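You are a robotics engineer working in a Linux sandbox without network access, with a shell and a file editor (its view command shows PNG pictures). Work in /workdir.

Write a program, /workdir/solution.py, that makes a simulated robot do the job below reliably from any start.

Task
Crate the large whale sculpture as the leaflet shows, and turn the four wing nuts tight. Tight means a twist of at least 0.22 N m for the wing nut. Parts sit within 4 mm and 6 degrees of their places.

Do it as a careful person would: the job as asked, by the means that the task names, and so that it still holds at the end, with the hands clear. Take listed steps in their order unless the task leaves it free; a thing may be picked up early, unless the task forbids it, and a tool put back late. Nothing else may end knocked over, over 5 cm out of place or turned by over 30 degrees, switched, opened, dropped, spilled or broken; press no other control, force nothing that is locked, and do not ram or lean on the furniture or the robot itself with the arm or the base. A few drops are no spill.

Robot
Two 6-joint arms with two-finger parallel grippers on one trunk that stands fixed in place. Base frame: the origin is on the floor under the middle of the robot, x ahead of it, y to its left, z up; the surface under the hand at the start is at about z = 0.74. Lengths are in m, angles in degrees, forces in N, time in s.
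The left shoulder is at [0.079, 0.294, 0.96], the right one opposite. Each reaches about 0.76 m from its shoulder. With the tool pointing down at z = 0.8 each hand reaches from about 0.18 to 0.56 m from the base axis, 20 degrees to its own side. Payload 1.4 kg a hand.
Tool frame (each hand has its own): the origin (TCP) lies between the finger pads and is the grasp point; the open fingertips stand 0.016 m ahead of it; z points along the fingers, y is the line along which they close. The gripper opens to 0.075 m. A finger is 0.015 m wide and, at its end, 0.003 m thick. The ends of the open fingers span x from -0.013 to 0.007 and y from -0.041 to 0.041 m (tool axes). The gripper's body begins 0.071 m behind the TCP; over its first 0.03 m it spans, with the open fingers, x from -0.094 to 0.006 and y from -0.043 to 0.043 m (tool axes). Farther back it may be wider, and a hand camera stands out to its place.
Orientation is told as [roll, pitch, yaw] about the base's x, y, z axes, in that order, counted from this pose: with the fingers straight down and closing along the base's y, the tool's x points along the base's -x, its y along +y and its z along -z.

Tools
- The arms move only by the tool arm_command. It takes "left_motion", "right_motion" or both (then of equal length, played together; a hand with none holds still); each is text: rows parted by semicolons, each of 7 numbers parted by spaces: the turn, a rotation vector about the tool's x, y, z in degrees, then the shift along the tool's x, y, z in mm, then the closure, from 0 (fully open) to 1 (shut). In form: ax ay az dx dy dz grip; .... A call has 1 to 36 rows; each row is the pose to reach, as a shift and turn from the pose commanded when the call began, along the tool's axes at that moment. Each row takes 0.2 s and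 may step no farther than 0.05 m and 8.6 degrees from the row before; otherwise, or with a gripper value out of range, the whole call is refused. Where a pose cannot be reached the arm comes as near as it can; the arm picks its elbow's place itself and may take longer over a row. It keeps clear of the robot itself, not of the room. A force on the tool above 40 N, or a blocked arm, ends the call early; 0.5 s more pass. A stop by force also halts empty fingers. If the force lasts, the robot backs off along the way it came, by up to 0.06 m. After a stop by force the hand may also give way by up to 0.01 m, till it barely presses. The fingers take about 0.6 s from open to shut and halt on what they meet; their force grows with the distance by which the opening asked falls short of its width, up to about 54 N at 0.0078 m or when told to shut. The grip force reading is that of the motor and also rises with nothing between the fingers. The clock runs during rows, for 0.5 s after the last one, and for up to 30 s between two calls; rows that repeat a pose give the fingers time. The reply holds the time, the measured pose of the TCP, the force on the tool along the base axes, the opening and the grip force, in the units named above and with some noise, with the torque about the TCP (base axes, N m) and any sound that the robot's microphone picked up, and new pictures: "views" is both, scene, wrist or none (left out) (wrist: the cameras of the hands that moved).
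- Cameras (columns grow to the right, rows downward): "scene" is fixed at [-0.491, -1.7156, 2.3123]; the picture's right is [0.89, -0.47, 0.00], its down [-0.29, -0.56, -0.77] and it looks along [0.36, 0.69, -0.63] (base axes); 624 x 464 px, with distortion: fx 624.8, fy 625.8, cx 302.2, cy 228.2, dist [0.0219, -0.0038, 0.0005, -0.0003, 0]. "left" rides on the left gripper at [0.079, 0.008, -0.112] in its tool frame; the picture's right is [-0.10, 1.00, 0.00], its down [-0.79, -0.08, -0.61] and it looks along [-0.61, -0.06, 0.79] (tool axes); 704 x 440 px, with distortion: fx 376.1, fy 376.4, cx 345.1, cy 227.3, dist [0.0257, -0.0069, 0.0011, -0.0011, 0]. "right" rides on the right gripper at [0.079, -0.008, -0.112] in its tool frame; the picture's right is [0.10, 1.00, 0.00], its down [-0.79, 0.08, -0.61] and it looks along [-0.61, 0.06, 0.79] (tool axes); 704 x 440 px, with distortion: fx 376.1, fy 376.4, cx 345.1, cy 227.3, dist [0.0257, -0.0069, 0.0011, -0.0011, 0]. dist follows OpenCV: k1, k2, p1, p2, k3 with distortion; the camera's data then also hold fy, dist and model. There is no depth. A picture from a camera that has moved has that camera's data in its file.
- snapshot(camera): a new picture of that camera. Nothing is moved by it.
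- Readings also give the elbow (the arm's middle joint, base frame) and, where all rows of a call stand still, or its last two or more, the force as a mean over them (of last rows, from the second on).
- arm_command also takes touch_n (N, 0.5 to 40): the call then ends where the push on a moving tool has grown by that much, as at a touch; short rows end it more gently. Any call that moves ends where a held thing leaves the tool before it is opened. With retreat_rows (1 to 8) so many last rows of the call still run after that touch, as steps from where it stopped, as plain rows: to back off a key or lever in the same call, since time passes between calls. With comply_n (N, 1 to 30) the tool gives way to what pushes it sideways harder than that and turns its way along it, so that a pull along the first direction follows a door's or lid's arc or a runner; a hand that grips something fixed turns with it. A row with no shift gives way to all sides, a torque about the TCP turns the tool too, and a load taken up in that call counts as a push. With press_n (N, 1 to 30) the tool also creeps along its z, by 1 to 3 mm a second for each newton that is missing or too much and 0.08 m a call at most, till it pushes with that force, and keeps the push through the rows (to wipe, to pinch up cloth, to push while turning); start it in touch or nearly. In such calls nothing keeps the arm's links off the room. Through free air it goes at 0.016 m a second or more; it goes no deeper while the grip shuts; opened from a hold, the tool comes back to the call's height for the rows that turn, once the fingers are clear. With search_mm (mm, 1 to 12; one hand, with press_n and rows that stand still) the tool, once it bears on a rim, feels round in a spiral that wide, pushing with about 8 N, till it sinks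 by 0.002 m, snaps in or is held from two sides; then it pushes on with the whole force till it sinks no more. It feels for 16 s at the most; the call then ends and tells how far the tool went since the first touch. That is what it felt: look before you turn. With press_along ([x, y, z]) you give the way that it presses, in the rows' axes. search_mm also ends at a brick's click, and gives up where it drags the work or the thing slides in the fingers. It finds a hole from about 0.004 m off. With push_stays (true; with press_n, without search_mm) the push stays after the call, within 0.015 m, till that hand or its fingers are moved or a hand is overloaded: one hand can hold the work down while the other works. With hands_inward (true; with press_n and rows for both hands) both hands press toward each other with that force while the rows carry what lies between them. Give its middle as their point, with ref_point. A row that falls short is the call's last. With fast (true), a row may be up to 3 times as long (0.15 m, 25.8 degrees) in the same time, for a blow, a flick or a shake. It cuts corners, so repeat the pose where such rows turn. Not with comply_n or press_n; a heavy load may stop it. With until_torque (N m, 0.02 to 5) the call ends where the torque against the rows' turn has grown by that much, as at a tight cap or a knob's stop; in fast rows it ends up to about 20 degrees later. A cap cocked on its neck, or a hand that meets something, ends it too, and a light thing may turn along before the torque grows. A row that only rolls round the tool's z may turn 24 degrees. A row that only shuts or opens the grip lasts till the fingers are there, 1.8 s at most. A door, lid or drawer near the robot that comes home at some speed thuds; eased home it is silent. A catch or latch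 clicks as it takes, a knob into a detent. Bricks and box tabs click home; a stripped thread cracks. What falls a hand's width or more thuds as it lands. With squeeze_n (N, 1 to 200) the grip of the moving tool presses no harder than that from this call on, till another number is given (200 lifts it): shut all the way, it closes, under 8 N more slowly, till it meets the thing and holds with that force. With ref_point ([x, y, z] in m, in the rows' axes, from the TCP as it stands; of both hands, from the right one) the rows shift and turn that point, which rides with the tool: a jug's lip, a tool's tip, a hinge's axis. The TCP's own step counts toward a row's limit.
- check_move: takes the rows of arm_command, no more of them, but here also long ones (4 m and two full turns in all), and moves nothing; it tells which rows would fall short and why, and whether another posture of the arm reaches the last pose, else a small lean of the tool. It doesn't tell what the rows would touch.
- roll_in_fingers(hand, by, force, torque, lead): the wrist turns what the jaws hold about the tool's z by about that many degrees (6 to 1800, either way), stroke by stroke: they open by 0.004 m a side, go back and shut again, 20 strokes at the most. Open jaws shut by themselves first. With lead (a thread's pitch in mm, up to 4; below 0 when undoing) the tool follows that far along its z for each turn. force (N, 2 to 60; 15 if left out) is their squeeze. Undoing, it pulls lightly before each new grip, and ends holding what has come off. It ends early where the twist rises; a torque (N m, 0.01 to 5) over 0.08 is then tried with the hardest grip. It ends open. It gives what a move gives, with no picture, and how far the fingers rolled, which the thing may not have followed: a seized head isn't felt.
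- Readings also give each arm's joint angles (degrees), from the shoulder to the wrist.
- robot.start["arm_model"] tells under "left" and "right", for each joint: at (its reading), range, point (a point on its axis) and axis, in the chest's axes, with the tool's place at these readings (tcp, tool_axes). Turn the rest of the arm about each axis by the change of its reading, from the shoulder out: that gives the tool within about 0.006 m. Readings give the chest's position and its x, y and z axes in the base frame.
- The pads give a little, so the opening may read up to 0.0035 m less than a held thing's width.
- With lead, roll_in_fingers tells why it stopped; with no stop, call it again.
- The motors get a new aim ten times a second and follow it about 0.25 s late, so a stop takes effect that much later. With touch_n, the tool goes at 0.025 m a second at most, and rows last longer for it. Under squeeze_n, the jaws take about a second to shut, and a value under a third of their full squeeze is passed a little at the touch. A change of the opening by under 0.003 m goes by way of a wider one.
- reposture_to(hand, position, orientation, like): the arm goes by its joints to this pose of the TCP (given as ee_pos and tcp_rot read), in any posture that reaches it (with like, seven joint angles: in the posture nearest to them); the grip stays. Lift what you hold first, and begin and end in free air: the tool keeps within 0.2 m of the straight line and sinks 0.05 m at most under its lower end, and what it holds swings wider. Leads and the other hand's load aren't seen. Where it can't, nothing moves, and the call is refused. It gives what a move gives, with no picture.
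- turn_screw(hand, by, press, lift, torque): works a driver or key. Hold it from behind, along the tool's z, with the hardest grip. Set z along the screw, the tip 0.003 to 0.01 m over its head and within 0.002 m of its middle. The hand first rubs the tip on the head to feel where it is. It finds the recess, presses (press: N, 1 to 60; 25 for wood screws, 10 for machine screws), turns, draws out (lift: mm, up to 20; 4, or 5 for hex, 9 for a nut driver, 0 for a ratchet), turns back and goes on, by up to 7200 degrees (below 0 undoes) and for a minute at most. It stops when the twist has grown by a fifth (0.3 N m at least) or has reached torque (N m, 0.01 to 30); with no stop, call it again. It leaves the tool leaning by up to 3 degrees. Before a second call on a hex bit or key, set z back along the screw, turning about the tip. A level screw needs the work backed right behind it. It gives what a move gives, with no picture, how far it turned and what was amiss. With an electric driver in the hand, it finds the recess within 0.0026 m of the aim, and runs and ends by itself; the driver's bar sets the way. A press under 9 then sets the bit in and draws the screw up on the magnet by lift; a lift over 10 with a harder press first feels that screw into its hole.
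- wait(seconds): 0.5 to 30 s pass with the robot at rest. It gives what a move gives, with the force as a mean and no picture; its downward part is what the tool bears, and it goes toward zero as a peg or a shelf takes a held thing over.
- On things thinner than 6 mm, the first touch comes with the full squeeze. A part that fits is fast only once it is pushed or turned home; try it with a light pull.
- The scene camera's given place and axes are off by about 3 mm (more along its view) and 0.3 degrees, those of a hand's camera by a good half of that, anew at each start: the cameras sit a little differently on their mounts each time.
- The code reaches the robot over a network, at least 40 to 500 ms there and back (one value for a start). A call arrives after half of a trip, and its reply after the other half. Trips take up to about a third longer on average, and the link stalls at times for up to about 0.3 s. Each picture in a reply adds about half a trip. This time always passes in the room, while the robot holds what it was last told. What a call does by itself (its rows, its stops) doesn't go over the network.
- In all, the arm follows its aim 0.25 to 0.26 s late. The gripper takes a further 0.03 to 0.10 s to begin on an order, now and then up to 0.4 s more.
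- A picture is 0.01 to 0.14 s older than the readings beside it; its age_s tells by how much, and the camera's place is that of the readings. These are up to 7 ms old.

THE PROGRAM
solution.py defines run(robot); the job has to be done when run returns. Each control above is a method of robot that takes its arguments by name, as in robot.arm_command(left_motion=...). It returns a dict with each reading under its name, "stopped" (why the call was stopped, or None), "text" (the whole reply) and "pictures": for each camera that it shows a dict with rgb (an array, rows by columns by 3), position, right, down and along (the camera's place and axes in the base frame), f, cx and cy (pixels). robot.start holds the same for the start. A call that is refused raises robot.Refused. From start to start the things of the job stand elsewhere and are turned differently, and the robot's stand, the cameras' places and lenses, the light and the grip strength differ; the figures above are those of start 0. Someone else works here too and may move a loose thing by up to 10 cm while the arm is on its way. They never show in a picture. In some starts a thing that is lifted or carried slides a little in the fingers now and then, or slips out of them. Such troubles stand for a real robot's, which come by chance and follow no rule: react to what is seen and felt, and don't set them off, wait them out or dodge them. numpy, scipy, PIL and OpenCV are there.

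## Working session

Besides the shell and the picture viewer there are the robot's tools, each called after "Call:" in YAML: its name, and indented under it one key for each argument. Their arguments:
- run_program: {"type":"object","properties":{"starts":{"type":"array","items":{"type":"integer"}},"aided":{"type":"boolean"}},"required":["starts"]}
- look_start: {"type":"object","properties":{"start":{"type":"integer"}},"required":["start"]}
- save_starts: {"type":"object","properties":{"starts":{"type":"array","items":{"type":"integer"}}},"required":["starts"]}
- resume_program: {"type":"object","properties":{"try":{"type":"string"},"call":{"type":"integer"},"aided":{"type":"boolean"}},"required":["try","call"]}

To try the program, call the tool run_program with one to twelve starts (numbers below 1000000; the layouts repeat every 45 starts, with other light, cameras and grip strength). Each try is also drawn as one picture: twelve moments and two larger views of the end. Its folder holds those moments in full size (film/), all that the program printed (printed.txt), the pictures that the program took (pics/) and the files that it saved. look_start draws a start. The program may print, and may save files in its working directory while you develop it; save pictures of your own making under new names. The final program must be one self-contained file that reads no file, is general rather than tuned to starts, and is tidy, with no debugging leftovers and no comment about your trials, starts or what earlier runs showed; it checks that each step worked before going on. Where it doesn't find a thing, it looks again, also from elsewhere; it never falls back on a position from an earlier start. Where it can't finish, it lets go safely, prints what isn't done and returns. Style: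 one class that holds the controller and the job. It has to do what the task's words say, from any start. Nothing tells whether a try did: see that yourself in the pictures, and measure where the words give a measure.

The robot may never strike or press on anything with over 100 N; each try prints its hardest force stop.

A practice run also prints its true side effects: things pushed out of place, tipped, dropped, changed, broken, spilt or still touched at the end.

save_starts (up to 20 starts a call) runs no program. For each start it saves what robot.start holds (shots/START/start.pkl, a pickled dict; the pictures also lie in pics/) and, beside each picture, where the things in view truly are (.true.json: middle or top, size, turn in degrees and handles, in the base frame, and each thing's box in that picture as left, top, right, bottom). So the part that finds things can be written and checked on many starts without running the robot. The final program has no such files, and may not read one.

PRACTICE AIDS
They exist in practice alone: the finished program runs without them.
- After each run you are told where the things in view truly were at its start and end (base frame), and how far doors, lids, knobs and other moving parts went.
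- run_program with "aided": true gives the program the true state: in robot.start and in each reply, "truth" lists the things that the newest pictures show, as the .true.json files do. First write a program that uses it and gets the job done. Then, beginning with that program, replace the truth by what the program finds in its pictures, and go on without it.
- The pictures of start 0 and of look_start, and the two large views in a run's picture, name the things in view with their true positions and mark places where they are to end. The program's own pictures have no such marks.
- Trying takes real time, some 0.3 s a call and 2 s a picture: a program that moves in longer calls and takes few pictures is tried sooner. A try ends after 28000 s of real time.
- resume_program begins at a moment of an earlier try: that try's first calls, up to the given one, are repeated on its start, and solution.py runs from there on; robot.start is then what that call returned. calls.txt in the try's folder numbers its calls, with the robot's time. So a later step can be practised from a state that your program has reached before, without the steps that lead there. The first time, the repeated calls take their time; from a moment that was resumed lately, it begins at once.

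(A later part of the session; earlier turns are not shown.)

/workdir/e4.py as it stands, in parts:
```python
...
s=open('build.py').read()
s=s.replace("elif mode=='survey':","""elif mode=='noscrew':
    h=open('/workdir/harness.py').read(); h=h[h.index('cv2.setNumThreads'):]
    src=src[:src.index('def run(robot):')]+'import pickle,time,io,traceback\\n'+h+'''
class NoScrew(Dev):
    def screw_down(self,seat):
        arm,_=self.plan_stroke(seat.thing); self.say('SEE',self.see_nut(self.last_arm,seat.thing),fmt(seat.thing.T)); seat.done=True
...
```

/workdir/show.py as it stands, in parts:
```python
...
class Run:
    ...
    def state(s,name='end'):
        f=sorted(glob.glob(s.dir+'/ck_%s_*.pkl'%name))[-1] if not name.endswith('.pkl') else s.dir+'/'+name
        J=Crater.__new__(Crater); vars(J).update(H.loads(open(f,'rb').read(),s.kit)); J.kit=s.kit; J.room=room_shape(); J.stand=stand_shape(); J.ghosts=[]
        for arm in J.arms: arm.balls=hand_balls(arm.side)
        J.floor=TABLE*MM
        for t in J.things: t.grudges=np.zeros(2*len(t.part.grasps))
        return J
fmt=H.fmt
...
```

```bash
cd /workdir && cat tr.sh t_sum.py && ls runs/039_start105 && grep -v "  track" runs/039_start105/trace.txt | cut -c1-220 | head -120
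```

```text
#!/bin/bash
grep -v "track\|detect\|share\|settle" runs/$1/trace.txt | cut -c1-${2:-150} | awk '{ if ($3=="peck") {p++; last=$0} else if ($3=="stroke") {s++; last=$0} else { if(p) print "   pecks:",p,last; if(s) print "   strokes:",s,last; p=0; s=0; print } }'
import sys,re,glob
for d in sorted(glob.glob('runs/%s_start*'%sys.argv[1])):
    out=[];cur=None
    for l in open(d+'/trace.txt'):
        w=l.split()
        if len(w)<3 or l[0]!='[': continue
        if w[2]=='MOVE':
            m=re.search(r'MOVE (\w+).*?\) (\S+) pinch',l); cur=[m[1][:2],m[2].split(':')[0],0,0,'',0]; out.append(cur)
        elif cur is None: continue
        elif w[2]=='dip': cur[2]+=1
        elif w[2]=='peck': cur[2]+=1
        elif w[2]=='left': cur[3]+=1
        elif w[2]=='stroke': cur[5]+=1
        elif w[2]=='TROUBLE': cur[4]+='!'
    print(d[-8:],' '.join('%s:%s#%d%s%s%s'%(c[0],c[1],c[2]-(c[0] in('po','li','nu') and c[2]>0),'?'*(c[3]-1),'(%d)'%c[5] if c[5] else '',c[4]) for c in out))
calls.txt
ck_crad_112.pkl
ck_crad_117.pkl
ck_crad_122.pkl
ck_crad_127.pkl
ck_crad_132.pkl
ck_crad_137.pkl
ck_crad_142.pkl
ck_crad_147.pkl
ck_crad_46.pkl
ck_end_155.pkl
ck_survey_26.pkl
film
film.png
log.pkl
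pics
printed.txt
solution.py
trace.txt
[26 62] detect long rack 4.4s 
      (-95.6 249.4 -26.9|-0.3 0.0 0.2) share 0.96 merit 597 lead 597
[26 62] detect short rack 2.5s 
      (-125.2 437.9 -26.7|-0.4 -0.1 175.1) share 0.95 merit 230 lead 230
[26 62] detect lid 2.3s 
      (61.6 -369.3 -26.0|-0.2 0.1 11.4) share 0.94 merit 571 lead 571
[26 62] detect whale 1.4s 
      (210.8 363.3 -26.3|0.0 0.4 136.2) share 0.83 merit 70 lead 70
[26 62] detect post 3.7s 
      (-181.2 -324.1 -25.9|-0.0 0.1 46.1) share 0.92 merit 216 lead 63 
      (231.5 -99.2 -25.5|-0.0 -0.2 8.7) share 0.93 merit 168 lead 59 
      (-47.8 -206.1 -26.0|-0.0 0.0 68.7) share 0.92 merit 148 lead 55 
      (-162.4 -22.5 -26.4|-0.1 -0.0 13.5) share 0.88 merit 74 lead 19
[26 62] detect cradle 2.3s 
      (69.6 -195.7 -25.6|-0.2 -0.1 60.8) share 0.95 merit 102 lead 102 
      (80.8 230.4 -25.5|-0.1 -0.2 0.4) share 0.91 merit 52 lead 52
[26 62] detect nut 2.1s 
      (-170.9 117.0 -26.0|0.0 -0.1 87.9) share 0.92 merit 46 lead 46 
      (-132.7 73.0 -25.9|0.0 -0.1 103.3) share 0.90 merit 42 lead 42 
      (-136.1 -163.8 -25.9|0.1 -0.0 138.3) share 0.85 merit 27 lead 27 
      (-219.2 -87.0 -25.7|0.0 -0.0 79.1) share 0.90 merit 16 lead 16
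[26 62] MOVE cradle (69.6 -195.7 -25.6|-0.2 -0.1 60.8) r0/0:0.9 pinch [-17.   0.  22.] to (0.0 22.0 -4.8|0.0 0.0 0.0)
[30 91] settle 0.44 in 0
[31 93] settle 0.30 in 0
[32 94] grip w 15.2
[39 117] felt [ 1.8  0.4 -4.6] [ 1.8  0.6 -4.3] F [3. 1. 1.] w 15.2
[41 119] dip (1, 1) [-0.1 -0.5 -4.4] [-0.1  0.  -4. ] F [3. 1. 1.] w 15.2
[42 120] bottom [-0.3 -0.1  0.7] [ 0.2 -0.1 -0.1] F [-4. -2.  0.] w 15.2
[46 125] search ['0.92/177', '0.92/177'] F [-1.  1.  0.] w 0.0
[46 125]   search cradle True [  0.36   0.06  -0.35   0.26   0.35 179.92]
[46 125] left [0.1 0.2 0.3] [ 0.1  0.1 57.3] F [ 0.  0. -1.] w 23.2
[46 125] MOVE cradle (80.8 230.4 -25.5|-0.1 -0.2 0.4) r24/24:1.5 pinch [-17.   0.  22.] to (0.0 -64.0 -4.8|0.0 0.0 0.0)
[51 138] settle 1.63 in 0
[53 140] settle 0.75 in 1
[54 142] grip w 15.1
[61 162] felt [-0.  -0.7 -1.5] [-0.  -0.8 -1.7] F [0. 0. 4.] w 15.2
[63 163] dip (1, 1) [ 1.3 -0.  -1.8] [ 1.2  0.3 -0.1] F [-0.  1.  5.] w 15.2
[68 175] felt [-0.5 -0.2 -2.4] [-0.5 -0.3 -2.5] F [-2. -0.  4.] w 15.2
[70 177] dip (1, -1) [ 1.1 -0.2 -1.8] [ 1.  -0.1 -0.4] F [-3. -1.  5.] w 15.2
[75 189] felt [ 0.4  0.  -2.2] [ 0.4  0.1 -2.2] F [-0.  1.  5.] w 15.2
[77 191] dip (1, 1) [ 1.4 -0.2 -1.9] [ 1.4  0.4 -0.4] F [-0.  1.  4.] w 15.2
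[82 203] felt [ 0.4 -0.2 -1.9] [ 0.4 -0.4 -1.9] F [-3. -1.  4.] w 15.2
[84 204] dip (1, -1) [ 1.  -0.1 -1.5] [ 1.  -0.1 -1.1] F [-3. -1.  4.] w 15.2
[89 217] felt [ 0.4  0.  -2.1] [ 0.4  0.2 -1.9] F [-0. -0.  4.] w 15.2
[91 218] dip (1, 1) [ 1.8 -0.2 -2.1] [1.7 0.4 0.6] F [-0.  1.  4.] w 15.2
[96 230] felt [-0.7  1.3 -3. ] [-0.7  1.1 -3.5] F [-2. -3.  4.] w 15.1
[98 232] dip (1, -1) [ 1.   1.6 -3.2] [ 1.   1.4 -0.7] F [-3. -3.  4.] w 15.1
[103 244] felt [ 1.4 -0.5 -1.5] [ 1.4  0.  -1.7] F [-0.  0.  4.] w 15.4
[105 246] dip (1, 1) [ 1.5 -0.2 -1.7] [ 1.5  0.7 -1.5] F [0. 1. 3.] w 15.3
[110 258] felt [-1.   1.3 -2.6] [-1.   1.6 -3. ] F [-2. -2.  3.] w 15.3
[112 260] dip (1, -1) [ 1.9  1.5 -2.4] [1.7 2.3 1.7] F [-2. -3.  4.] w 15.3
[112 260] TROUBLE RuntimeError('the cradle does not go into its place') put_in
[117 273] STOPPED arm_command stopped in row 3 (right hand): the force on the tool passed its limit at 46 N (the readings are from after the stop); the commanded pose is now the measured one
[117 273] TROUBLE RuntimeError('the right arm was stopped with the cradle') bear_down
[122 278] STOPPED arm_command stopped in row 3 (right hand): the force on the tool passed its limit at 45 N (the readings are from after the stop); the commanded pose is now the measured one
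[122 278] TROUBLE RuntimeError('the right arm was stopped with the cradle') bear_down
[127 284] STOPPED arm_command stopped in row 3 (right hand): the force on the tool passed its limit at 48 N (the readings are from after the stop); the commanded pose is now the measured one
[127 284] TROUBLE RuntimeError('the right arm was stopped with the cradle') bear_down
[132 290] STOPPED arm_command stopped in row 3 (right hand): the force on the tool passed its limit at 47 N (the readings are from after the stop); the commanded pose is now the measured one
[132 290] TROUBLE RuntimeError('the right arm was stopped with the cradle') bear_down
[137 296] STOPPED arm_command stopped in row 2 (right hand): the force on the tool passed its limit at 51 N (the readings are from after the stop); the commanded pose is now the measured one
[137 296] TROUBLE RuntimeError('the right arm was stopped with the cradle') bear_down
[142 301] STOPPED arm_command stopped in row 3 (right hand): the force on the tool passed its limit at 47 N (the readings are from after the stop); the commanded pose is now the measured one
[142 301] TROUBLE RuntimeError('the right arm was stopped with the cradle') bear_down
[147 307] STOPPED arm_command stopped in row 3 (right hand): the force on the tool passed its limit at 47 N (the readings are from after the stop); the commanded pose is now the measured one
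[147 307] TROUBLE RuntimeError('the right arm was stopped with the cradle') bear_down
[152 314] STOPPED arm_command stopped in row 2 (right hand): the force on the tool passed its limit at 52 N (the readings are from after the stop); the commanded pose is now the measured one
[155 323] end cpu 44 wall 841
```

```bash
cd /workdir && python t_sum.py 039; cat t_truth.py; sed -n 1,60p show.py
```

```text
start102 cr:r30/30#3 cr:r28s15R*#0 cr:r0/0#1 wh:l55*#0 wh:r42*#0 wh:r18/18#0 po:r24/24#1 po:r42/42#1 po:r36/36#1 po:r36/36#1 lo:r42/42v19#1 lo:r12/12#1 sh:l42/42v38#1 sh:r60/60v56#1 nu:r32s13R*#0 lo:r48/48#1 lo:r24/24#1 sh:l42/42#2 sh:l54><41,86/0#1? li:r6/6#1 nu:r6/6#1 nu:r30/30#3 nu:r0/0#1 nu:r0/0#8
start103 cr:r12/12#1 cr:l48/48#1 wh:l23R*#0! wh:l48s12/48#0 po:r42/42#2 po:r12/12#1 po:r18/18#1 po:r36/36#1 lo:r6/6#1 lo:r12/12#1 sh:l24/24#1 sh:l12><92,50/30#1 lo:r24/24#1 lo:l36/36#1 sh:l24/24#2 sh:l18><74,47/42#1 li:r12/12#1 nu:r0/0#1 nu:r24/24#1 nu:r6/6#1 nu:r0/0#1
start104 cr:r12/12#1 cr:r6/6#1 wh:l16/17#0 nu:r24s24R*#0 po:r36/36#1 po:r12/12#1 po:r42/42#1 po:r18/18#1 lo:r12/12#2 lo:l12/12#1 sh:l30/30#2 sh:l54/54v56#1 lo:l36/36v16#1 lo:l6/6#8! lo:l6/6#1 sh:l6/6#1 sh:l54/54v16#1? li:r6/6#1 nu:r36/36#1 nu:r12/12#1 nu:r0/0#1 nu:r18s45/18#1
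start105 cr:r0/0#1 cr:r24/24#8!!!!!!!!
start106 cr:l36/36#3 cr:r54s24/54#1!
start107 cr:r0/0#1 cr:l44s15/42#1 wh:l36/36#0 po:l54/54#1 po:r18/18#1 po:r24/24#1 po:r36/36#1 lo:r24/24#1 lo:l18/18#1 sh:l30/30#1 sh:l60/60v56#1 lo:r36/36#1 lo:l18/18#1 sh:l12/12#2 sh:l60/60v16#1 li:r25s6/24#1 nu:r6/6#2 nu:l24/24#3 nu:r0/0#1 nu:l6/6#1
start108 cr:l54s36/54#2 cr:r49s28R*#0 cr:r12/12#1 wh:l29R*#0 wh:l42/42#0 po:r24/24#1 po:r36/36#1 po:l42/42#0! po:r54/54#2 po:r36/36#1 lo:r42/42v19#1 lo:l18/18#1 sh:l24/24#1 sh:l60/60v78L#1 lo:r48/48#1 lo:l30/30#1 sh:l18/18#1 sh:l60/60v34L#1 li:r18/18#1 nu:r24/24#1 nu:r42/42#1 nu:r0/0#1 nu:l0/0#1
start109 cr:r12/12#1 cr:r42/42#1 wh:l36/36#0 po:r18/18#1 po:r42/42#2 po:r18/18#1 po:r18/18#1 lo:r0/0#2 lo:r12/12#1 sh:l30/30#1 sh:r42/42v38#1 lo:r6/6#1 lo:r12/12#2 sh:l12/12#1 sh:l18><77,44/42#1 li:r0/0#1 nu:r0/0#1 nu:r12/12#2 nu:l18/18#1 nu:r12s30/12#1
start110 cr:l36/36#1 cr:r15s15/0#1 wh:l36*#0 wh:r36/36#0 po:r42/42#1 po:r36/36#1 po:r18/18#1 po:r6/6#1 lo:r0/0#1 lo:r12/12#1 sh:l24/24#2 sh:r42/42v38#1 lo:r6/6#1 lo:r12/12#1 sh:l18/18#1 sh:r48/48v16#1 li:r6/6#1 nu:r0/0#1 nu:r12/12#1 nu:l6/6#1 nu:r0/0#1
start111 cr:r12/12#1 cr:l15s15/0#0!!
start112 cr:r39s15/36#1 cr:l54s36/54#1 wh:l23R*#0! wh:l6*#0 wh:l54/54#0! wh:l54/54#0 po:r42/42#2 po:r66/66#1 po:r42/42#1 po:r36/36#1 lo:r48/48v38#1 lo:r12/12#1 sh:l30/30#1 sh:l12><83,56/30#1 lo:r54/54#1 lo:r24/24#1 sh:l30/30#2 sh:l18><57,63/42#1 li:r30/30#0! li:r54/54#1 nu:r18/18#0!!
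start113 cr:l42/42#2 cr:r42s24/42#1 wh:l23R*#0 wh:l48/48#0? po:r30/30#1 po:r18/18#1 po:l36/36#1 po:r72/72#1 lo:r24/24#1 lo:r48/48v78L#1 sh:l30/30#2 sh:l36><82,78/30#1 lo:l36/36#1 lo:r48/48v34L#2 sh:l24/24#1 sh:l54><41,92/6#1 li:r30/30#0! li:r18/18#1 nu:r24/24#1 nu:l36/36#0! nu:r42/42#2 nu:r0/0#1 nu:l12/12#4
from show import *
# t_truth.py run name n0 n1 : truth entries in crate frame
R=Run(sys.argv[1]); last=None
for n,control,a,r,tools,aims in R.log:
    if int(sys.argv[3])<=n<=int(sys.argv[4]) and r.get('truth'):
        s=[{k:v for k,v in t.items() if k not in('name','size','box','boxes','handles')} for t in r['truth'] if sys.argv[2] in t['name']]
        if s and s!=last: print(n,s)
        last=s or last
from dev import *
import harness as H
class Run:
    def __init__(s,name,kit=None):
        s.dir='/workdir/runs/'+name; s.kit=kit or make_kit(); s.log,s.shots=H.loads(open(s.dir+'/log.pkl','rb').read(),s.kit)
    def view(s,sh):
        if isinstance(sh,int): sh=[x for x in s.shots if x['n']==sh][0]
        N=[e[0] for e in s.log if 'views' in e[2]]; F=sorted(glob.glob(s.dir+'/pics/*.png'),key=lambda f:int(f.split('/')[-1].split('_')[0]))[-len(N):]
        f=F[N.index(sh['n'])][:-4]; assert f.endswith(sh['arm'])
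        p=json.load(open(f+'.json')); p=p.get('camera',p)
        p['rgb']=cv2.imread(f+'.png')[...,::-1]; p.setdefault('f',p.get('fx'))
        v=make_view(p); v.T=sh['T']; v.free=cv2.imdecode(sh['free'],0); v.sh=sh; v.rgb=p['rgb']; v.items=[(pt.shape,T) for pt,T in sh['things']]; v.arm=Record(mat=None)
        return v
    def state(s,name='end'):
        f=sorted(glob.glob(s.dir+'/ck_%s_*.pkl'%name))[-1] if not name.endswith('.pkl') else s.dir+'/'+name
        J=Crater.__new__(Crater); vars(J).update(H.loads(open(f,'rb').read(),s.kit)); J.kit=s.kit; J.room=room_shape(); J.stand=stand_shape(); J.ghosts=[]
        for arm in J.arms: arm.balls=hand_balls(arm.side)
        J.floor=TABLE*MM
        for t in J.things: t.grudges=np.zeros(2*len(t.part.grasps))
        return J
fmt=H.fmt
if __name__=='__main__':
    # show.py run n1,n2,.. [cols] [scale] [crop x0,y0,x1,y1] [raw]
    R=Run(sys.argv[1]); a=sys.argv[2]
    ns=[x['n'] for x in R.shots if int(a.split('-')[0])<=x['n']<=int(a.split('-')[1])] if '-' in a else [int(x) for x in a.split(',')]
    cols=int(sys.argv[3]) if len(sys.argv)>3 else 3; sc=float(sys.argv[4]) if len(sys.argv)>4 else 0.7
    crop=[int(x) for x in sys.argv[5].split(',')] if len(sys.argv)>5 and ',' in sys.argv[5] else None
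    ims=[]
    for n in ns:
        v=R.view(n); ims.append(draw(v,[] if 'raw' in sys.argv else v.items,max(sc,1),crop,rgb=v.rgb,mask='mask' in sys.argv))
    sheet(ims,'/workdir/tmp/a.png',cols,min(sc,1),ns)
```

View /workdir/runs/039_start105/film.png

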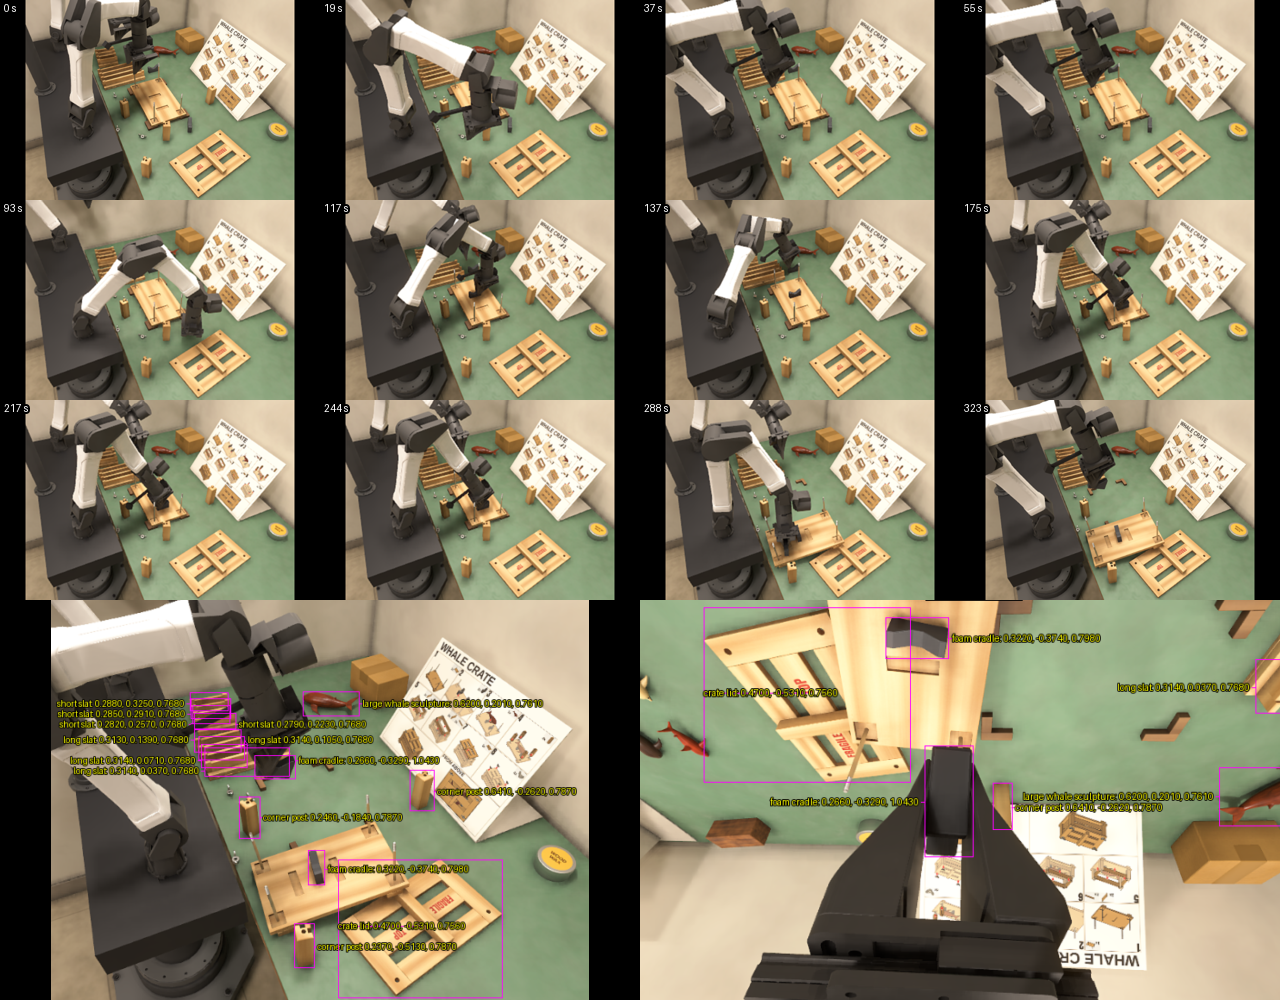

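```bash
cd /workdir && python t_truth.py 039_start105 cradle 55 120 | cut -c1-260; python show.py 039_start105 58-113 5 0.45 raw; python - <<'E'
from show import *
R=Run('039_start105'); print([(s['n'],s['arm']) for s in R.shots if 56<s['n']<118])
E
```

```text
55 [{'centre': [0.488, 0.066, 0.774], 'yaw': -179.0, 'tilt': 0, 'foot_top_z': [0.756, 0.792]}, {'centre': [0.41, -0.14, 0.779], 'yaw': 0.0, 'tilt': 0, 'foot_top_z': [0.761, 0.797]}]
56 [{'centre': [0.489, 0.066, 0.774], 'yaw': -179.0, 'tilt': 0, 'foot_top_z': [0.756, 0.793]}, {'centre': [0.41, -0.14, 0.779], 'yaw': 0.0, 'tilt': 0, 'foot_top_z': [0.761, 0.797]}]
57 [{'centre': [0.411, -0.224, 0.802], 'yaw': 179.0, 'tilt': 17, 'foot_top_z': [0.777, 0.827]}, {'centre': [0.41, -0.14, 0.779], 'yaw': 0.0, 'tilt': 0, 'foot_top_z': [0.761, 0.797]}]
61 [{'centre': [0.41, -0.226, 0.782], 'yaw': -180.0, 'tilt': 1, 'foot_top_z': [0.764, 0.8]}, {'centre': [0.41, -0.14, 0.779], 'yaw': 0.0, 'tilt': 0, 'foot_top_z': [0.761, 0.797]}]
64 [{'centre': [0.409, -0.226, 0.789], 'yaw': -180.0, 'tilt': 1, 'foot_top_z': [0.771, 0.808]}, {'centre': [0.41, -0.14, 0.779], 'yaw': 0.0, 'tilt': 0, 'foot_top_z': [0.761, 0.797]}]
65 [{'centre': [0.41, -0.228, 0.799], 'yaw': -180.0, 'tilt': 15, 'foot_top_z': [0.775, 0.822]}, {'centre': [0.41, -0.14, 0.779], 'yaw': 0.0, 'tilt': 0, 'foot_top_z': [0.761, 0.797]}]
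68 [{'centre': [0.41, -0.227, 0.782], 'yaw': 180.0, 'tilt': 1, 'foot_top_z': [0.764, 0.8]}, {'centre': [0.41, -0.14, 0.779], 'yaw': 0.0, 'tilt': 0, 'foot_top_z': [0.761, 0.797]}]
71 [{'centre': [0.41, -0.226, 0.791], 'yaw': 180.0, 'tilt': 1, 'foot_top_z': [0.773, 0.809]}, {'centre': [0.41, -0.14, 0.779], 'yaw': 0.0, 'tilt': 0, 'foot_top_z': [0.761, 0.797]}]
72 [{'centre': [0.409, -0.226, 0.798], 'yaw': 179.0, 'tilt': 15, 'foot_top_z': [0.774, 0.822]}, {'centre': [0.41, -0.14, 0.779], 'yaw': 0.0, 'tilt': 0, 'foot_top_z': [0.761, 0.797]}]
75 [{'centre': [0.41, -0.226, 0.782], 'yaw': 180.0, 'tilt': 1, 'foot_top_z': [0.764, 0.8]}, {'centre': [0.41, -0.14, 0.779], 'yaw': 0.0, 'tilt': 0, 'foot_top_z': [0.761, 0.797]}]
78 [{'centre': [0.408, -0.226, 0.789], 'yaw': 180.0, 'tilt': 1, 'foot_top_z': [0.771, 0.808]}, {'centre': [0.41, -0.14, 0.779], 'yaw': 0.0, 'tilt': 0, 'foot_top_z': [0.761, 0.797]}]
79 [{'centre': [0.411, -0.227, 0.799], 'yaw': 180.0, 'tilt': 15, 'foot_top_z': [0.775, 0.823]}, {'centre': [0.41, -0.14, 0.779], 'yaw': 0.0, 'tilt': 0, 'foot_top_z': [0.761, 0.797]}]
82 [{'centre': [0.41, -0.227, 0.781], 'yaw': 179.0, 'tilt': 2, 'foot_top_z': [0.763, 0.8]}, {'centre': [0.41, -0.14, 0.779], 'yaw': 0.0, 'tilt': 0, 'foot_top_z': [0.761, 0.797]}]
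85 [{'centre': [0.409, -0.226, 0.79], 'yaw': 179.0, 'tilt': 2, 'foot_top_z': [0.771, 0.809]}, {'centre': [0.41, -0.14, 0.779], 'yaw': 0.0, 'tilt': 0, 'foot_top_z': [0.761, 0.797]}]
86 [{'centre': [0.41, -0.226, 0.799], 'yaw': 179.0, 'tilt': 15, 'foot_top_z': [0.775, 0.823]}, {'centre': [0.41, -0.14, 0.779], 'yaw': 0.0, 'tilt': 0, 'foot_top_z': [0.761, 0.797]}]
89 [{'centre': [0.41, -0.226, 0.782], 'yaw': 179.0, 'tilt': 1, 'foot_top_z': [0.764, 0.8]}, {'centre': [0.41, -0.14, 0.779], 'yaw': 0.0, 'tilt': 0, 'foot_top_z': [0.761, 0.797]}]
92 [{'centre': [0.408, -0.227, 0.789], 'yaw': 179.0, 'tilt': 1, 'foot_top_z': [0.771, 0.808]}, {'centre': [0.41, -0.14, 0.779], 'yaw': 0.0, 'tilt': 0, 'foot_top_z': [0.761, 0.797]}]
93 [{'centre': [0.41, -0.227, 0.799], 'yaw': 179.0, 'tilt': 16, 'foot_top_z': [0.775, 0.823]}, {'centre': [0.41, -0.14, 0.779], 'yaw': 0.0, 'tilt': 0, 'foot_top_z': [0.761, 0.797]}]
96 [{'centre': [0.409, -0.226, 0.781], 'yaw': 179.0, 'tilt': 1, 'foot_top_z': [0.763, 0.799]}, {'centre': [0.41, -0.141, 0.779], 'yaw': 0.0, 'tilt': 0, 'foot_top_z': [0.761, 0.797]}]
97 [{'centre': [0.409, -0.226, 0.781], 'yaw': 179.0, 'tilt': 0, 'foot_top_z': [0.763, 0.799]}, {'centre': [0.41, -0.141, 0.779], 'yaw': 0.0, 'tilt': 0, 'foot_top_z': [0.761, 0.797]}]
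99 [{'centre': [0.408, -0.226, 0.786], 'yaw': 180.0, 'tilt': 1, 'foot_top_z': [0.767, 0.804]}, {'centre': [0.409, -0.141, 0.782], 'yaw': 0.0, 'tilt': 1, 'foot_top_z': [0.764, 0.801]}]
100 [{'centre': [0.411, -0.225, 0.804], 'yaw': 178.0, 'tilt': 15, 'foot_top_z': [0.78, 0.827]}, {'centre': [0.41, -0.141, 0.779], 'yaw': 0.0, 'tilt': 0, 'foot_top_z': [0.761, 0.797]}]
103 [{'centre': [0.411, -0.227, 0.781], 'yaw': 179.0, 'tilt': 2, 'foot_top_z': [0.762, 0.8]}, {'centre': [0.41, -0.141, 0.779], 'yaw': 0.0, 'tilt': 0, 'foot_top_z': [0.761, 0.797]}]
106 [{'centre': [0.411, -0.227, 0.79], 'yaw': 179.0, 'tilt': 2, 'foot_top_z': [0.771, 0.809]}, {'centre': [0.41, -0.141, 0.779], 'yaw': 0.0, 'tilt': 0, 'foot_top_z': [0.761, 0.797]}]
107 [{'centre': [0.41, -0.229, 0.799], 'yaw': 179.0, 'tilt': 15, 'foot_top_z': [0.776, 0.823]}, {'centre': [0.41, -0.141, 0.779], 'yaw': 0.0, 'tilt': 0, 'foot_top_z': [0.761, 0.797]}]
108 [{'centre': [0.411, -0.229, 0.8], 'yaw': 179.0, 'tilt': 15, 'foot_top_z': [0.776, 0.823]}, {'centre': [0.41, -0.141, 0.779], 'yaw': 0.0, 'tilt': 0, 'foot_top_z': [0.761, 0.797]}]
110 [{'centre': [0.409, -0.226, 0.781], 'yaw': 179.0, 'tilt': 1, 'foot_top_z': [0.763, 0.799]}, {'centre': [0.41, -0.141, 0.779], 'yaw': 0.0, 'tilt': 0, 'foot_top_z': [0.761, 0.797]}]
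111 [{'centre': [0.409, -0.226, 0.781], 'yaw': 179.0, 'tilt': 0, 'foot_top_z': [0.763, 0.799]}, {'centre': [0.41, -0.141, 0.779], 'yaw': 0.0, 'tilt': 0, 'foot_top_z': [0.761, 0.797]}]
114 [{'centre': [0.406, -0.229, 0.792], 'yaw': 179.0, 'tilt': 1, 'foot_top_z': [0.774, 0.811]}, {'centre': [0.407, -0.143, 0.787], 'yaw': -1.0, 'tilt': 2, 'foot_top_z': [0.769, 0.806]}]
115 [{'centre': [0.259, -0.407, 0.791], 'yaw': 73.0, 'tilt': 3, 'foot_top_z': [0.772, 0.81]}, {'centre': [0.322, -0.372, 0.798], 'yaw': -101.0, 'tilt': 8, 'foot_top_z': [0.779, 0.818]}]
117 [{'centre': [0.255, -0.406, 0.791], 'yaw': 74.0, 'tilt': 1, 'foot_top_z': [0.773, 0.809]}, {'centre': [0.322, -0.372, 0.798], 'yaw': -101.0, 'tilt': 8, 'foot_top_z': [0.779, 0.818]}]
119 [{'centre': [0.251, -0.406, 0.798], 'yaw': 74.0, 'tilt': 1, 'foot_top_z': [0.78, 0.816]}, {'centre': [0.322, -0.372, 0.798], 'yaw': -101.0, 'tilt': 8, 'foot_top_z': [0.779, 0.818]}]
120 [{'centre': [0.255, -0.407, 0.791], 'yaw': 73.0, 'tilt': 0, 'foot_top_z': [0.772, 0.809]}, {'centre': [0.322, -0.373, 0.798], 'yaw': -101.0, 'tilt': 8, 'foot_top_z': [0.779, 0.818]}]
[(59, 'left'), (60, 'right'), (62, 'left'), (63, 'right'), (66, 'left'), (67, 'right'), (69, 'left'), (70, 'right'), (73, 'left'), (74, 'right'), (76, 'left'), (77, 'right'), (80, 'left'), (81, 'right'), (83, 'left'), (84, 'right'), (87, 'left'), (88, 'right'), (90, 'left'), (91, 'right'), (94, 'left'), (95, 'right'), (97, 'left'), (98, 'right'), (101, 'left'), (102, 'right'), (104, 'left'), (105, 'right'), (108, 'left'), (109, 'right'), (111, 'left'), (112, 'right'), (113, 'right'), (116, 'right')]
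```

View /workdir/tmp/a.png

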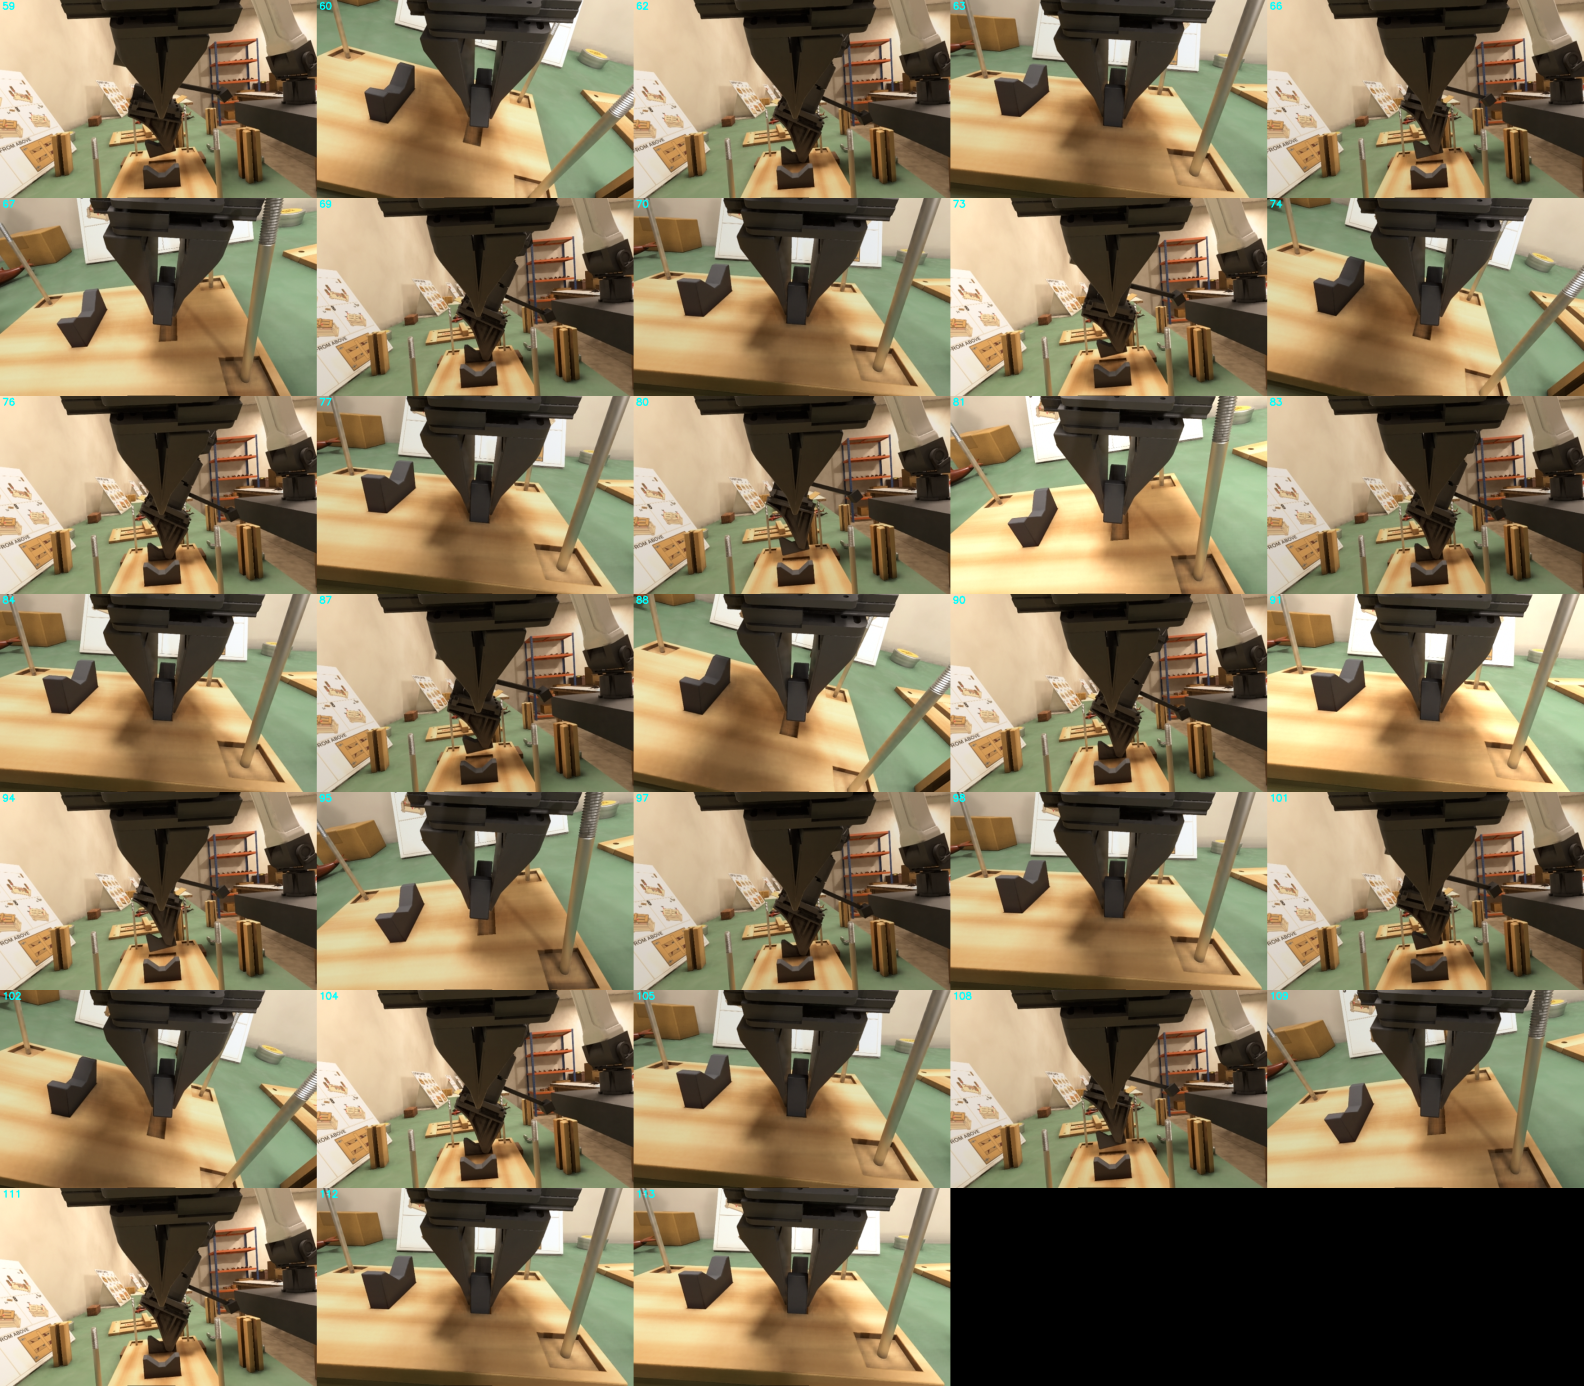

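```bash
cd /workdir && grep -v "share 0.*merit" runs/039_start111/trace.txt | cut -c1-200 | tail -42; python t_truth.py 039_start111 cradle 44 71 | cut -c1-260
```

```text
[33 104] settle 4.76 in 1
[36 107] settle 1.14 in 2
[37 108] grip w 15.4
[39 110]   track right base ok share 0.95 seen 324 sur 0 [-0.16 -0.1   0.21 -0.01  0.03  0.01]
[39 110]   track right cradle ok share 0.89 seen 45 sur 0 [-0.12  0.14 -0.02 -0.02  0.47 -0.11]
[42 120]   track left base ok share 0.97 seen 351 sur 1 [-1.6  -0.67 -0.32 -0.01  0.17 -0.15]
[43 121]   track right base ok share 0.97 seen 387 sur 6 [-1.6   2.95 -0.13  0.25  0.36  0.02]
[43 121]   track left cradle ok share 0.95 seen 26 sur 0 [-0.06  0.04 -0.72  0.01  0.56  0.03]
[43 121]   track right cradle ok share 0.91 seen 44 sur 1 [ 0.22  0.07  0.53  0.05 -0.61  0.11]
[44 128] felt [-0.4  0.5 -3.4] [-0.4  0.5 -2.9] F [0. 1. 1.] w 15.4
[45 128]   track left base ok share 0.97 seen 318 sur 2 [-0.26  0.25  0.2   0.   -0.02 -0.07]
[46 129]   track right base ok share 0.94 seen 367 sur 4 [ 0.19  0.72  0.79  0.15 -0.03 -0.17]
[46 129]   track left cradle ok share 0.92 seen 21 sur 0 [ 0.03  0.02 -0.29 -0.03  0.16  0.  ]
[46 129]   track right cradle ok share 0.90 seen 36 sur 0 [-0.08 -0.03  0.08  0.03 -0.01  0.03]
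[46 129] dip (-1, 1) [-0.3 -0.5 -4.1] [-0.3 -0.3 -3.8] F [1. 1. 1.] w 15.4
[47 131] bottom [ 0.3 -0.6  0.7] [-0.1  0.   0. ] F [1. 1. 0.] w 15.4
[50 134]   track left base ok share 0.97 seen 364 sur 0 [-0.02  0.11  0.09  0.01  0.   -0.01]
[51 135]   track right base ok share 0.99 seen 414 sur 1 [-0.23  0.01 -0.12 -0.02  0.05 -0.05]
[51 135] search ['0.81/150', '0.81/150'] F [-0.  0.  0.] w 0.1
[51 135]   search cradle True [0.02 0.61 0.08 0.26 0.04 0.07]
[51 135] left [ 0.3 -0.1  0.5] [-0.1  0.1 57.3] F [ 0. -0. -1.] w 23.1
[51 135] MOVE cradle (170.9 159.5 -25.4|0.1 -0.0 59.5) l15s15/0:3.2 pinch [17.  0. 22.] to (0.0 22.0 -4.8|0.0 0.0 0.0)
[53 142]   track left base ok share 0.99 seen 154 sur 1 [-0.27  0.06 -0.57  0.    0.05 -0.14]
[53 142]   track left cradle ok share 0.92 seen 107 sur 0 [ 0.49  0.09  0.2   0.11 -0.18  0.35]
[53 142]   track left nut ok share 0.88 seen 60 sur 1 [-0.18 -0.11 -0.05 -0.05 -0.02  1.55]
[55 145]   track left base ok share 0.96 seen 25 sur 2 [ 0.48 -0.86  0.86 -0.01 -0.09  0.01]
[55 145]   track left cradle ok share 0.82 seen 141 sur 5 [-1.22  0.32 -0.02 -0.06 -0.47 -0.19]
[56 146] settle 2.57 in 1
[59 149] settle 0.79 in 2
[60 150] grip w 15.2
[62 152]   track left cradle ok share 0.98 seen 35 sur 0 [-0.05 -0.15  0.71 -0.03  0.01 -0.18]
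[65 164] STOPPED arm_command stopped in row 1 (left hand): the held thing left the tool; the commanded pose is now the measured one
[66 164]   track left base ok share 0.97 seen 409 sur 2 [-1.19  0.08 -1.47  0.16  0.01 -0.05]
[66 164] TROUBLE RuntimeError('the cradle has slipped out of the fingers') put_in
[68 168]   track left base ok share 0.98 seen 686 sur 1 [-0.85 -0.95 -0.17 -0.04  0.05 -0.11]
[70 169]   track left base ok share 0.98 seen 690 sur 3 [-0.42  0.03 -0.28  0.04  0.03 -0.06]
[70 169] detect cradle 0.0s
[70 169] detect cradle 0.4s
[70 169] detect cradle 0.1s
[70 169] detect cradle 0.5s 
[70 169] TROUBLE LookupError('no hand can bring a cradle to its place') advance
[71 176] end cpu 51 wall 420
44 [{'centre': [0.58, 0.147, 0.758], 'yaw': 59.0, 'tilt': 0, 'foot_top_z': [0.74, 0.776]}, {'centre': [0.408, -0.076, 0.779], 'yaw': -180.0, 'tilt': 0, 'foot_top_z': [0.761, 0.797]}]
47 [{'centre': [0.58, 0.147, 0.758], 'yaw': 59.0, 'tilt': 0, 'foot_top_z': [0.74, 0.776]}, {'centre': [0.409, -0.076, 0.779], 'yaw': -180.0, 'tilt': 0, 'foot_top_z': [0.761, 0.797]}]
60 [{'centre': [0.58, 0.146, 0.76], 'yaw': 60.0, 'tilt': 17, 'foot_top_z': [0.74, 0.779]}, {'centre': [0.409, -0.076, 0.779], 'yaw': -180.0, 'tilt': 0, 'foot_top_z': [0.761, 0.797]}]
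61 [{'centre': [0.578, 0.147, 0.776], 'yaw': 60.0, 'tilt': 16, 'foot_top_z': [0.756, 0.796]}, {'centre': [0.409, -0.076, 0.779], 'yaw': -180.0, 'tilt': 0, 'foot_top_z': [0.761, 0.797]}]
62 [{'centre': [0.578, 0.147, 0.776], 'yaw': 60.0, 'tilt': 16, 'foot_top_z': [0.757, 0.796]}, {'centre': [0.409, -0.076, 0.779], 'yaw': -180.0, 'tilt': 0, 'foot_top_z': [0.761, 0.797]}]
63 [{'centre': [0.578, 0.146, 0.777], 'yaw': 60.0, 'tilt': 16, 'foot_top_z': [0.757, 0.796]}, {'centre': [0.409, -0.076, 0.779], 'yaw': -180.0, 'tilt': 0, 'foot_top_z': [0.761, 0.797]}]
64 [{'centre': [0.396, -0.026, 0.774], 'yaw': 176.0, 'tilt': 90, 'foot_top_z': [0.766, 0.782]}, {'centre': [0.409, -0.076, 0.779], 'yaw': -180.0, 'tilt': 0, 'foot_top_z': [0.761, 0.797]}]
```

```bash
cd /workdir && cut -c1-200 runs/039_start112/trace.txt | tail -50; python t_truth.py 039_start112 nut 500 560 | cut -c1-400
```

```text
[491 1106]   track left base ok share 0.84 seen 43 sur 2 [-0.03  0.08 -0.47  0.03  0.   -0.01]
[492 1107]   track right base ok share 0.85 seen 19 sur 1 [ 0.4   0.93  0.26  0.19 -0.06  0.02]
[492 1107] search ['0.80/617', '0.80/617'] F [-1. -0. -0.] w 0.0
[492 1107]   search lid True [-1.28  2.95 -1.97  0.66  0.64  0.21]
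[492 1107] left [-0.6 -0.3  0.7] [-0.4 -0.1 57.3] F [ 2.  1. -0.] w 28.6
[492 1107] MOVE nut (-146.4 -113.2 -25.8|-0.0 0.0 89.2) r18/18:1.5 pinch [0. 0. 6.] to (63.0 -118.0 106.9|0.0 0.0 0.0)
[494 1116]   track right base ok share 0.96 seen 73 sur 1 [ 1.33  0.5   1.26  0.19 -0.25 -0.02]
[494 1116]   track right post ok share 0.95 seen 43 sur 2 [ 0.61  0.39  0.25  0.07 -0.36 -0.02]
[494 1116]   track right nut ok share 1.00 seen 51 sur 0 [ 0.03  0.38  0.01  0.04  0.01 -0.17]
[494 1116]   track right nut ok share 0.95 seen 64 sur 0 [-0.11  0.7  -0.   -0.02  0.   -0.2 ]
[496 1120]   track right base ok share 0.99 seen 75 sur 2 [ 0.39  0.8   0.52 -0.03 -0.17  0.18]
[496 1120]   track right post ok share 0.95 seen 101 sur 1 [ 0.02  0.36 -0.02  0.11  0.12  0.29]
[496 1120]   track right nut ok share 0.98 seen 76 sur 0 [ 0.14 -0.06 -0.11  0.12 -0.01  0.  ]
[496 1120] settle 1.23 in 0
[499 1124] settle 0.98 in 2
[500 1125] grip w 14.9
[502 1127]   track right base ok share 0.95 seen 78 sur 3 [-0.19 -0.57 -0.4  -0.16 -0.11  0.04]
[502 1127]   track right post ok share 0.99 seen 95 sur 1 [-0.23 -0.17 -0.09  0.03  0.09  0.06]
[502 1127]   track right nut ok share 0.94 seen 63 sur 1 [ 0.21 -0.03 -0.46 -0.21 -1.35  0.18]
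[503 1131] STOPPED arm_command stopped in row 13 (right hand): the held thing left the tool; the commanded pose is now the measured one
[506 1143]   track right base ok share 0.99 seen 167 sur 6 [ 1.66 -3.25 -0.06 -0.27 -0.18 -0.18]
[506 1143]   track right lid ok share 0.93 seen 113 sur 9 [-0.73 -0.83  0.02  0.1  -0.34 -0.38]
[506 1143] TROUBLE RuntimeError('the nut has slipped out of the fingers') put_in
[508 1147]   track right base ok share 0.81 seen 152 sur 0 [-0.54  0.09 -0.37  0.02  0.11  0.02]
[510 1151]   track right base ok share 0.94 seen 136 sur 6 [ 2.97  0.84  0.88  0.24 -0.25 -0.26]
[510 1151] detect nut 0.1s
[510 1151] detect nut 0.0s
[512 1154]   track right base ok share 0.90 seen 147 sur 1 [-0.86  0.65 -0.29  0.03  0.08  0.17]
[514 1157]   track right base ok share 0.85 seen 150 sur 2 [-0.45 -0.2  -0.51 -0.06  0.04  0.11]
[516 1164]   track right base ok share 0.89 seen 118 sur 1 [-1.1   0.63  0.    0.02  0.07  0.15]
[518 1171]   track right base ok share 0.93 seen 112 sur 3 [ 0.06  1.31  0.75  0.18 -0.08  0.2 ]
[518 1171] detect nut 1.5s
[518 1171] detect nut 0.0s
[520 1181]   track right base ok share 0.97 seen 151 sur 4 [-0.2  -1.87 -1.05 -0.18  0.13 -0.16]
[522 1183]   track right base ok share 0.80 seen 140 sur 1 [-0.15  0.83  0.03  0.06 -0.01  0.1 ]
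[527 1199]   track left base ok share 0.91 seen 161 sur 6 [ 2.11  1.7   0.27 -0.   -0.07  0.26]
[527 1199] detect nut 4.5s
[527 1199] detect nut 0.5s
[530 1213]   track right base ok share 0.97 seen 169 sur 1 [-0.46  0.66  0.32  0.04 -0.    0.09]
[532 1217]   track right base ok share 0.81 seen 125 sur 2 [-1.3   0.27 -0.01 -0.02  0.15 -0.02]
[534 1220]   track right base ok share 0.96 seen 220 sur 1 [ 0.3  -0.84  0.18 -0.12 -0.05  0.03]
[539 1229] detect nut 6.1s
[539 1229] detect nut 0.8s
[541 1242]   track right base ok share 0.86 seen 130 sur 1 [-0.63  0.74 -0.1   0.06  0.08  0.03]
[543 1244]   track right base ok share 0.83 seen 128 sur 3 [ 0.38 -0.44  0.41 -0.03 -0.05 -0.06]
[545 1248]   track right base ok share 0.98 seen 163 sur 0 [-0.2  -0.48 -0.03 -0.07  0.02 -0.01]
[550 1262] detect nut 8.3s
[550 1262] detect nut 1.2s
[550 1262] TROUBLE LookupError('a nut cannot be found') advance
[551 1275] end cpu 164 wall 2474
```

```bash
cd /workdir && python - <<'E'
from show import *
R=Run('039_start112')
for n,c,a,r,tools,aims in R.log:
    if 501<=n<=507: print(n,c,{k:(v if len(str(v))<60 else str(v).count(';')+1) for k,v in a.items()},fmt(tools[1]),r['right_gripper_width'],r['text'][:300].replace('\n',' | ') if n==503 else '')
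J=R.state('end')
for t in J.things:
    if t.part.name=='nut': print(fmt(t.T),t.lost)
print([ (s['n'],s['arm']) for s in R.shots if s['n']>500])
E
python show.py 039_start112 502-551 4 0.55 raw
```

```text
501 arm_command {'right_motion': 2} (-149.3 -115.5 11.0|-179.3 -18.2 89.0) 0.0149 
502 arm_command {'views': 'wrist', 'right_motion': '0 0 0 0 0 0 1.000'} (-149.1 -115.7 11.1|-179.3 -18.2 89.0) 0.0149 
503 arm_command {'right_motion': 29} (-115.1 -140.5 179.7|166.1 0.4 133.0) 0.0 clock: 1130.9 | left_ee_pos: [0.4327, 0.1658, 1.0458] | left_tcp_rot: [-0.8, -49.2, -72.2] | left_wrist_force: [-0.8, 0.3, 0.6] | left_torque: [0.0, -0.01, 0.01] | left_gripper_width: 0.0 | left_grip_force: 41.1 | left_joint angles: [6.8, 10.2, 0.0, 85.5, 59.4, 46.1, -55.6] | left_elbow: [0.1273, 0.2922, 1.219] | rig
504 arm_command {'left_motion': 15} (-115.4 -140.7 179.2|166.2 0.3 132.9) 0.0 
505 arm_command {'right_motion': 32} (60.1 -114.6 137.1|179.7 -16.3 -59.9) 0.0 
506 arm_command {'views': 'wrist', 'right_motion': '0 0 0 0 0 0 1.000'} (60.1 -114.6 137.1|179.7 -16.3 -59.9) 0.0 
507 arm_command {'right_motion': 10} (-34.8 -111.8 192.2|-178.2 -0.7 -97.6) 0.0 
(0.0 0.0 -1000.0|0.0 0.0 0.0) True
(-187.5 -144.6 -26.2|-0.0 -0.0 118.4) False
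(-35.8 -245.4 -26.0|-0.0 -0.0 167.9) False
(-126.8 -17.5 -26.0|0.0 0.0 18.6) False
[(502, 'right'), (506, 'right'), (508, 'right'), (510, 'right'), (512, 'right'), (514, 'right'), (516, 'right'), (518, 'right'), (520, 'right'), (522, 'right'), (524, 'right'), (527, 'left'), (530, 'right'), (532, 'right'), (534, 'right'), (537, 'right'), (539, 'right'), (541, 'right'), (543, 'right'), (545, 'right'), (547, 'right'), (550, 'left')]
```

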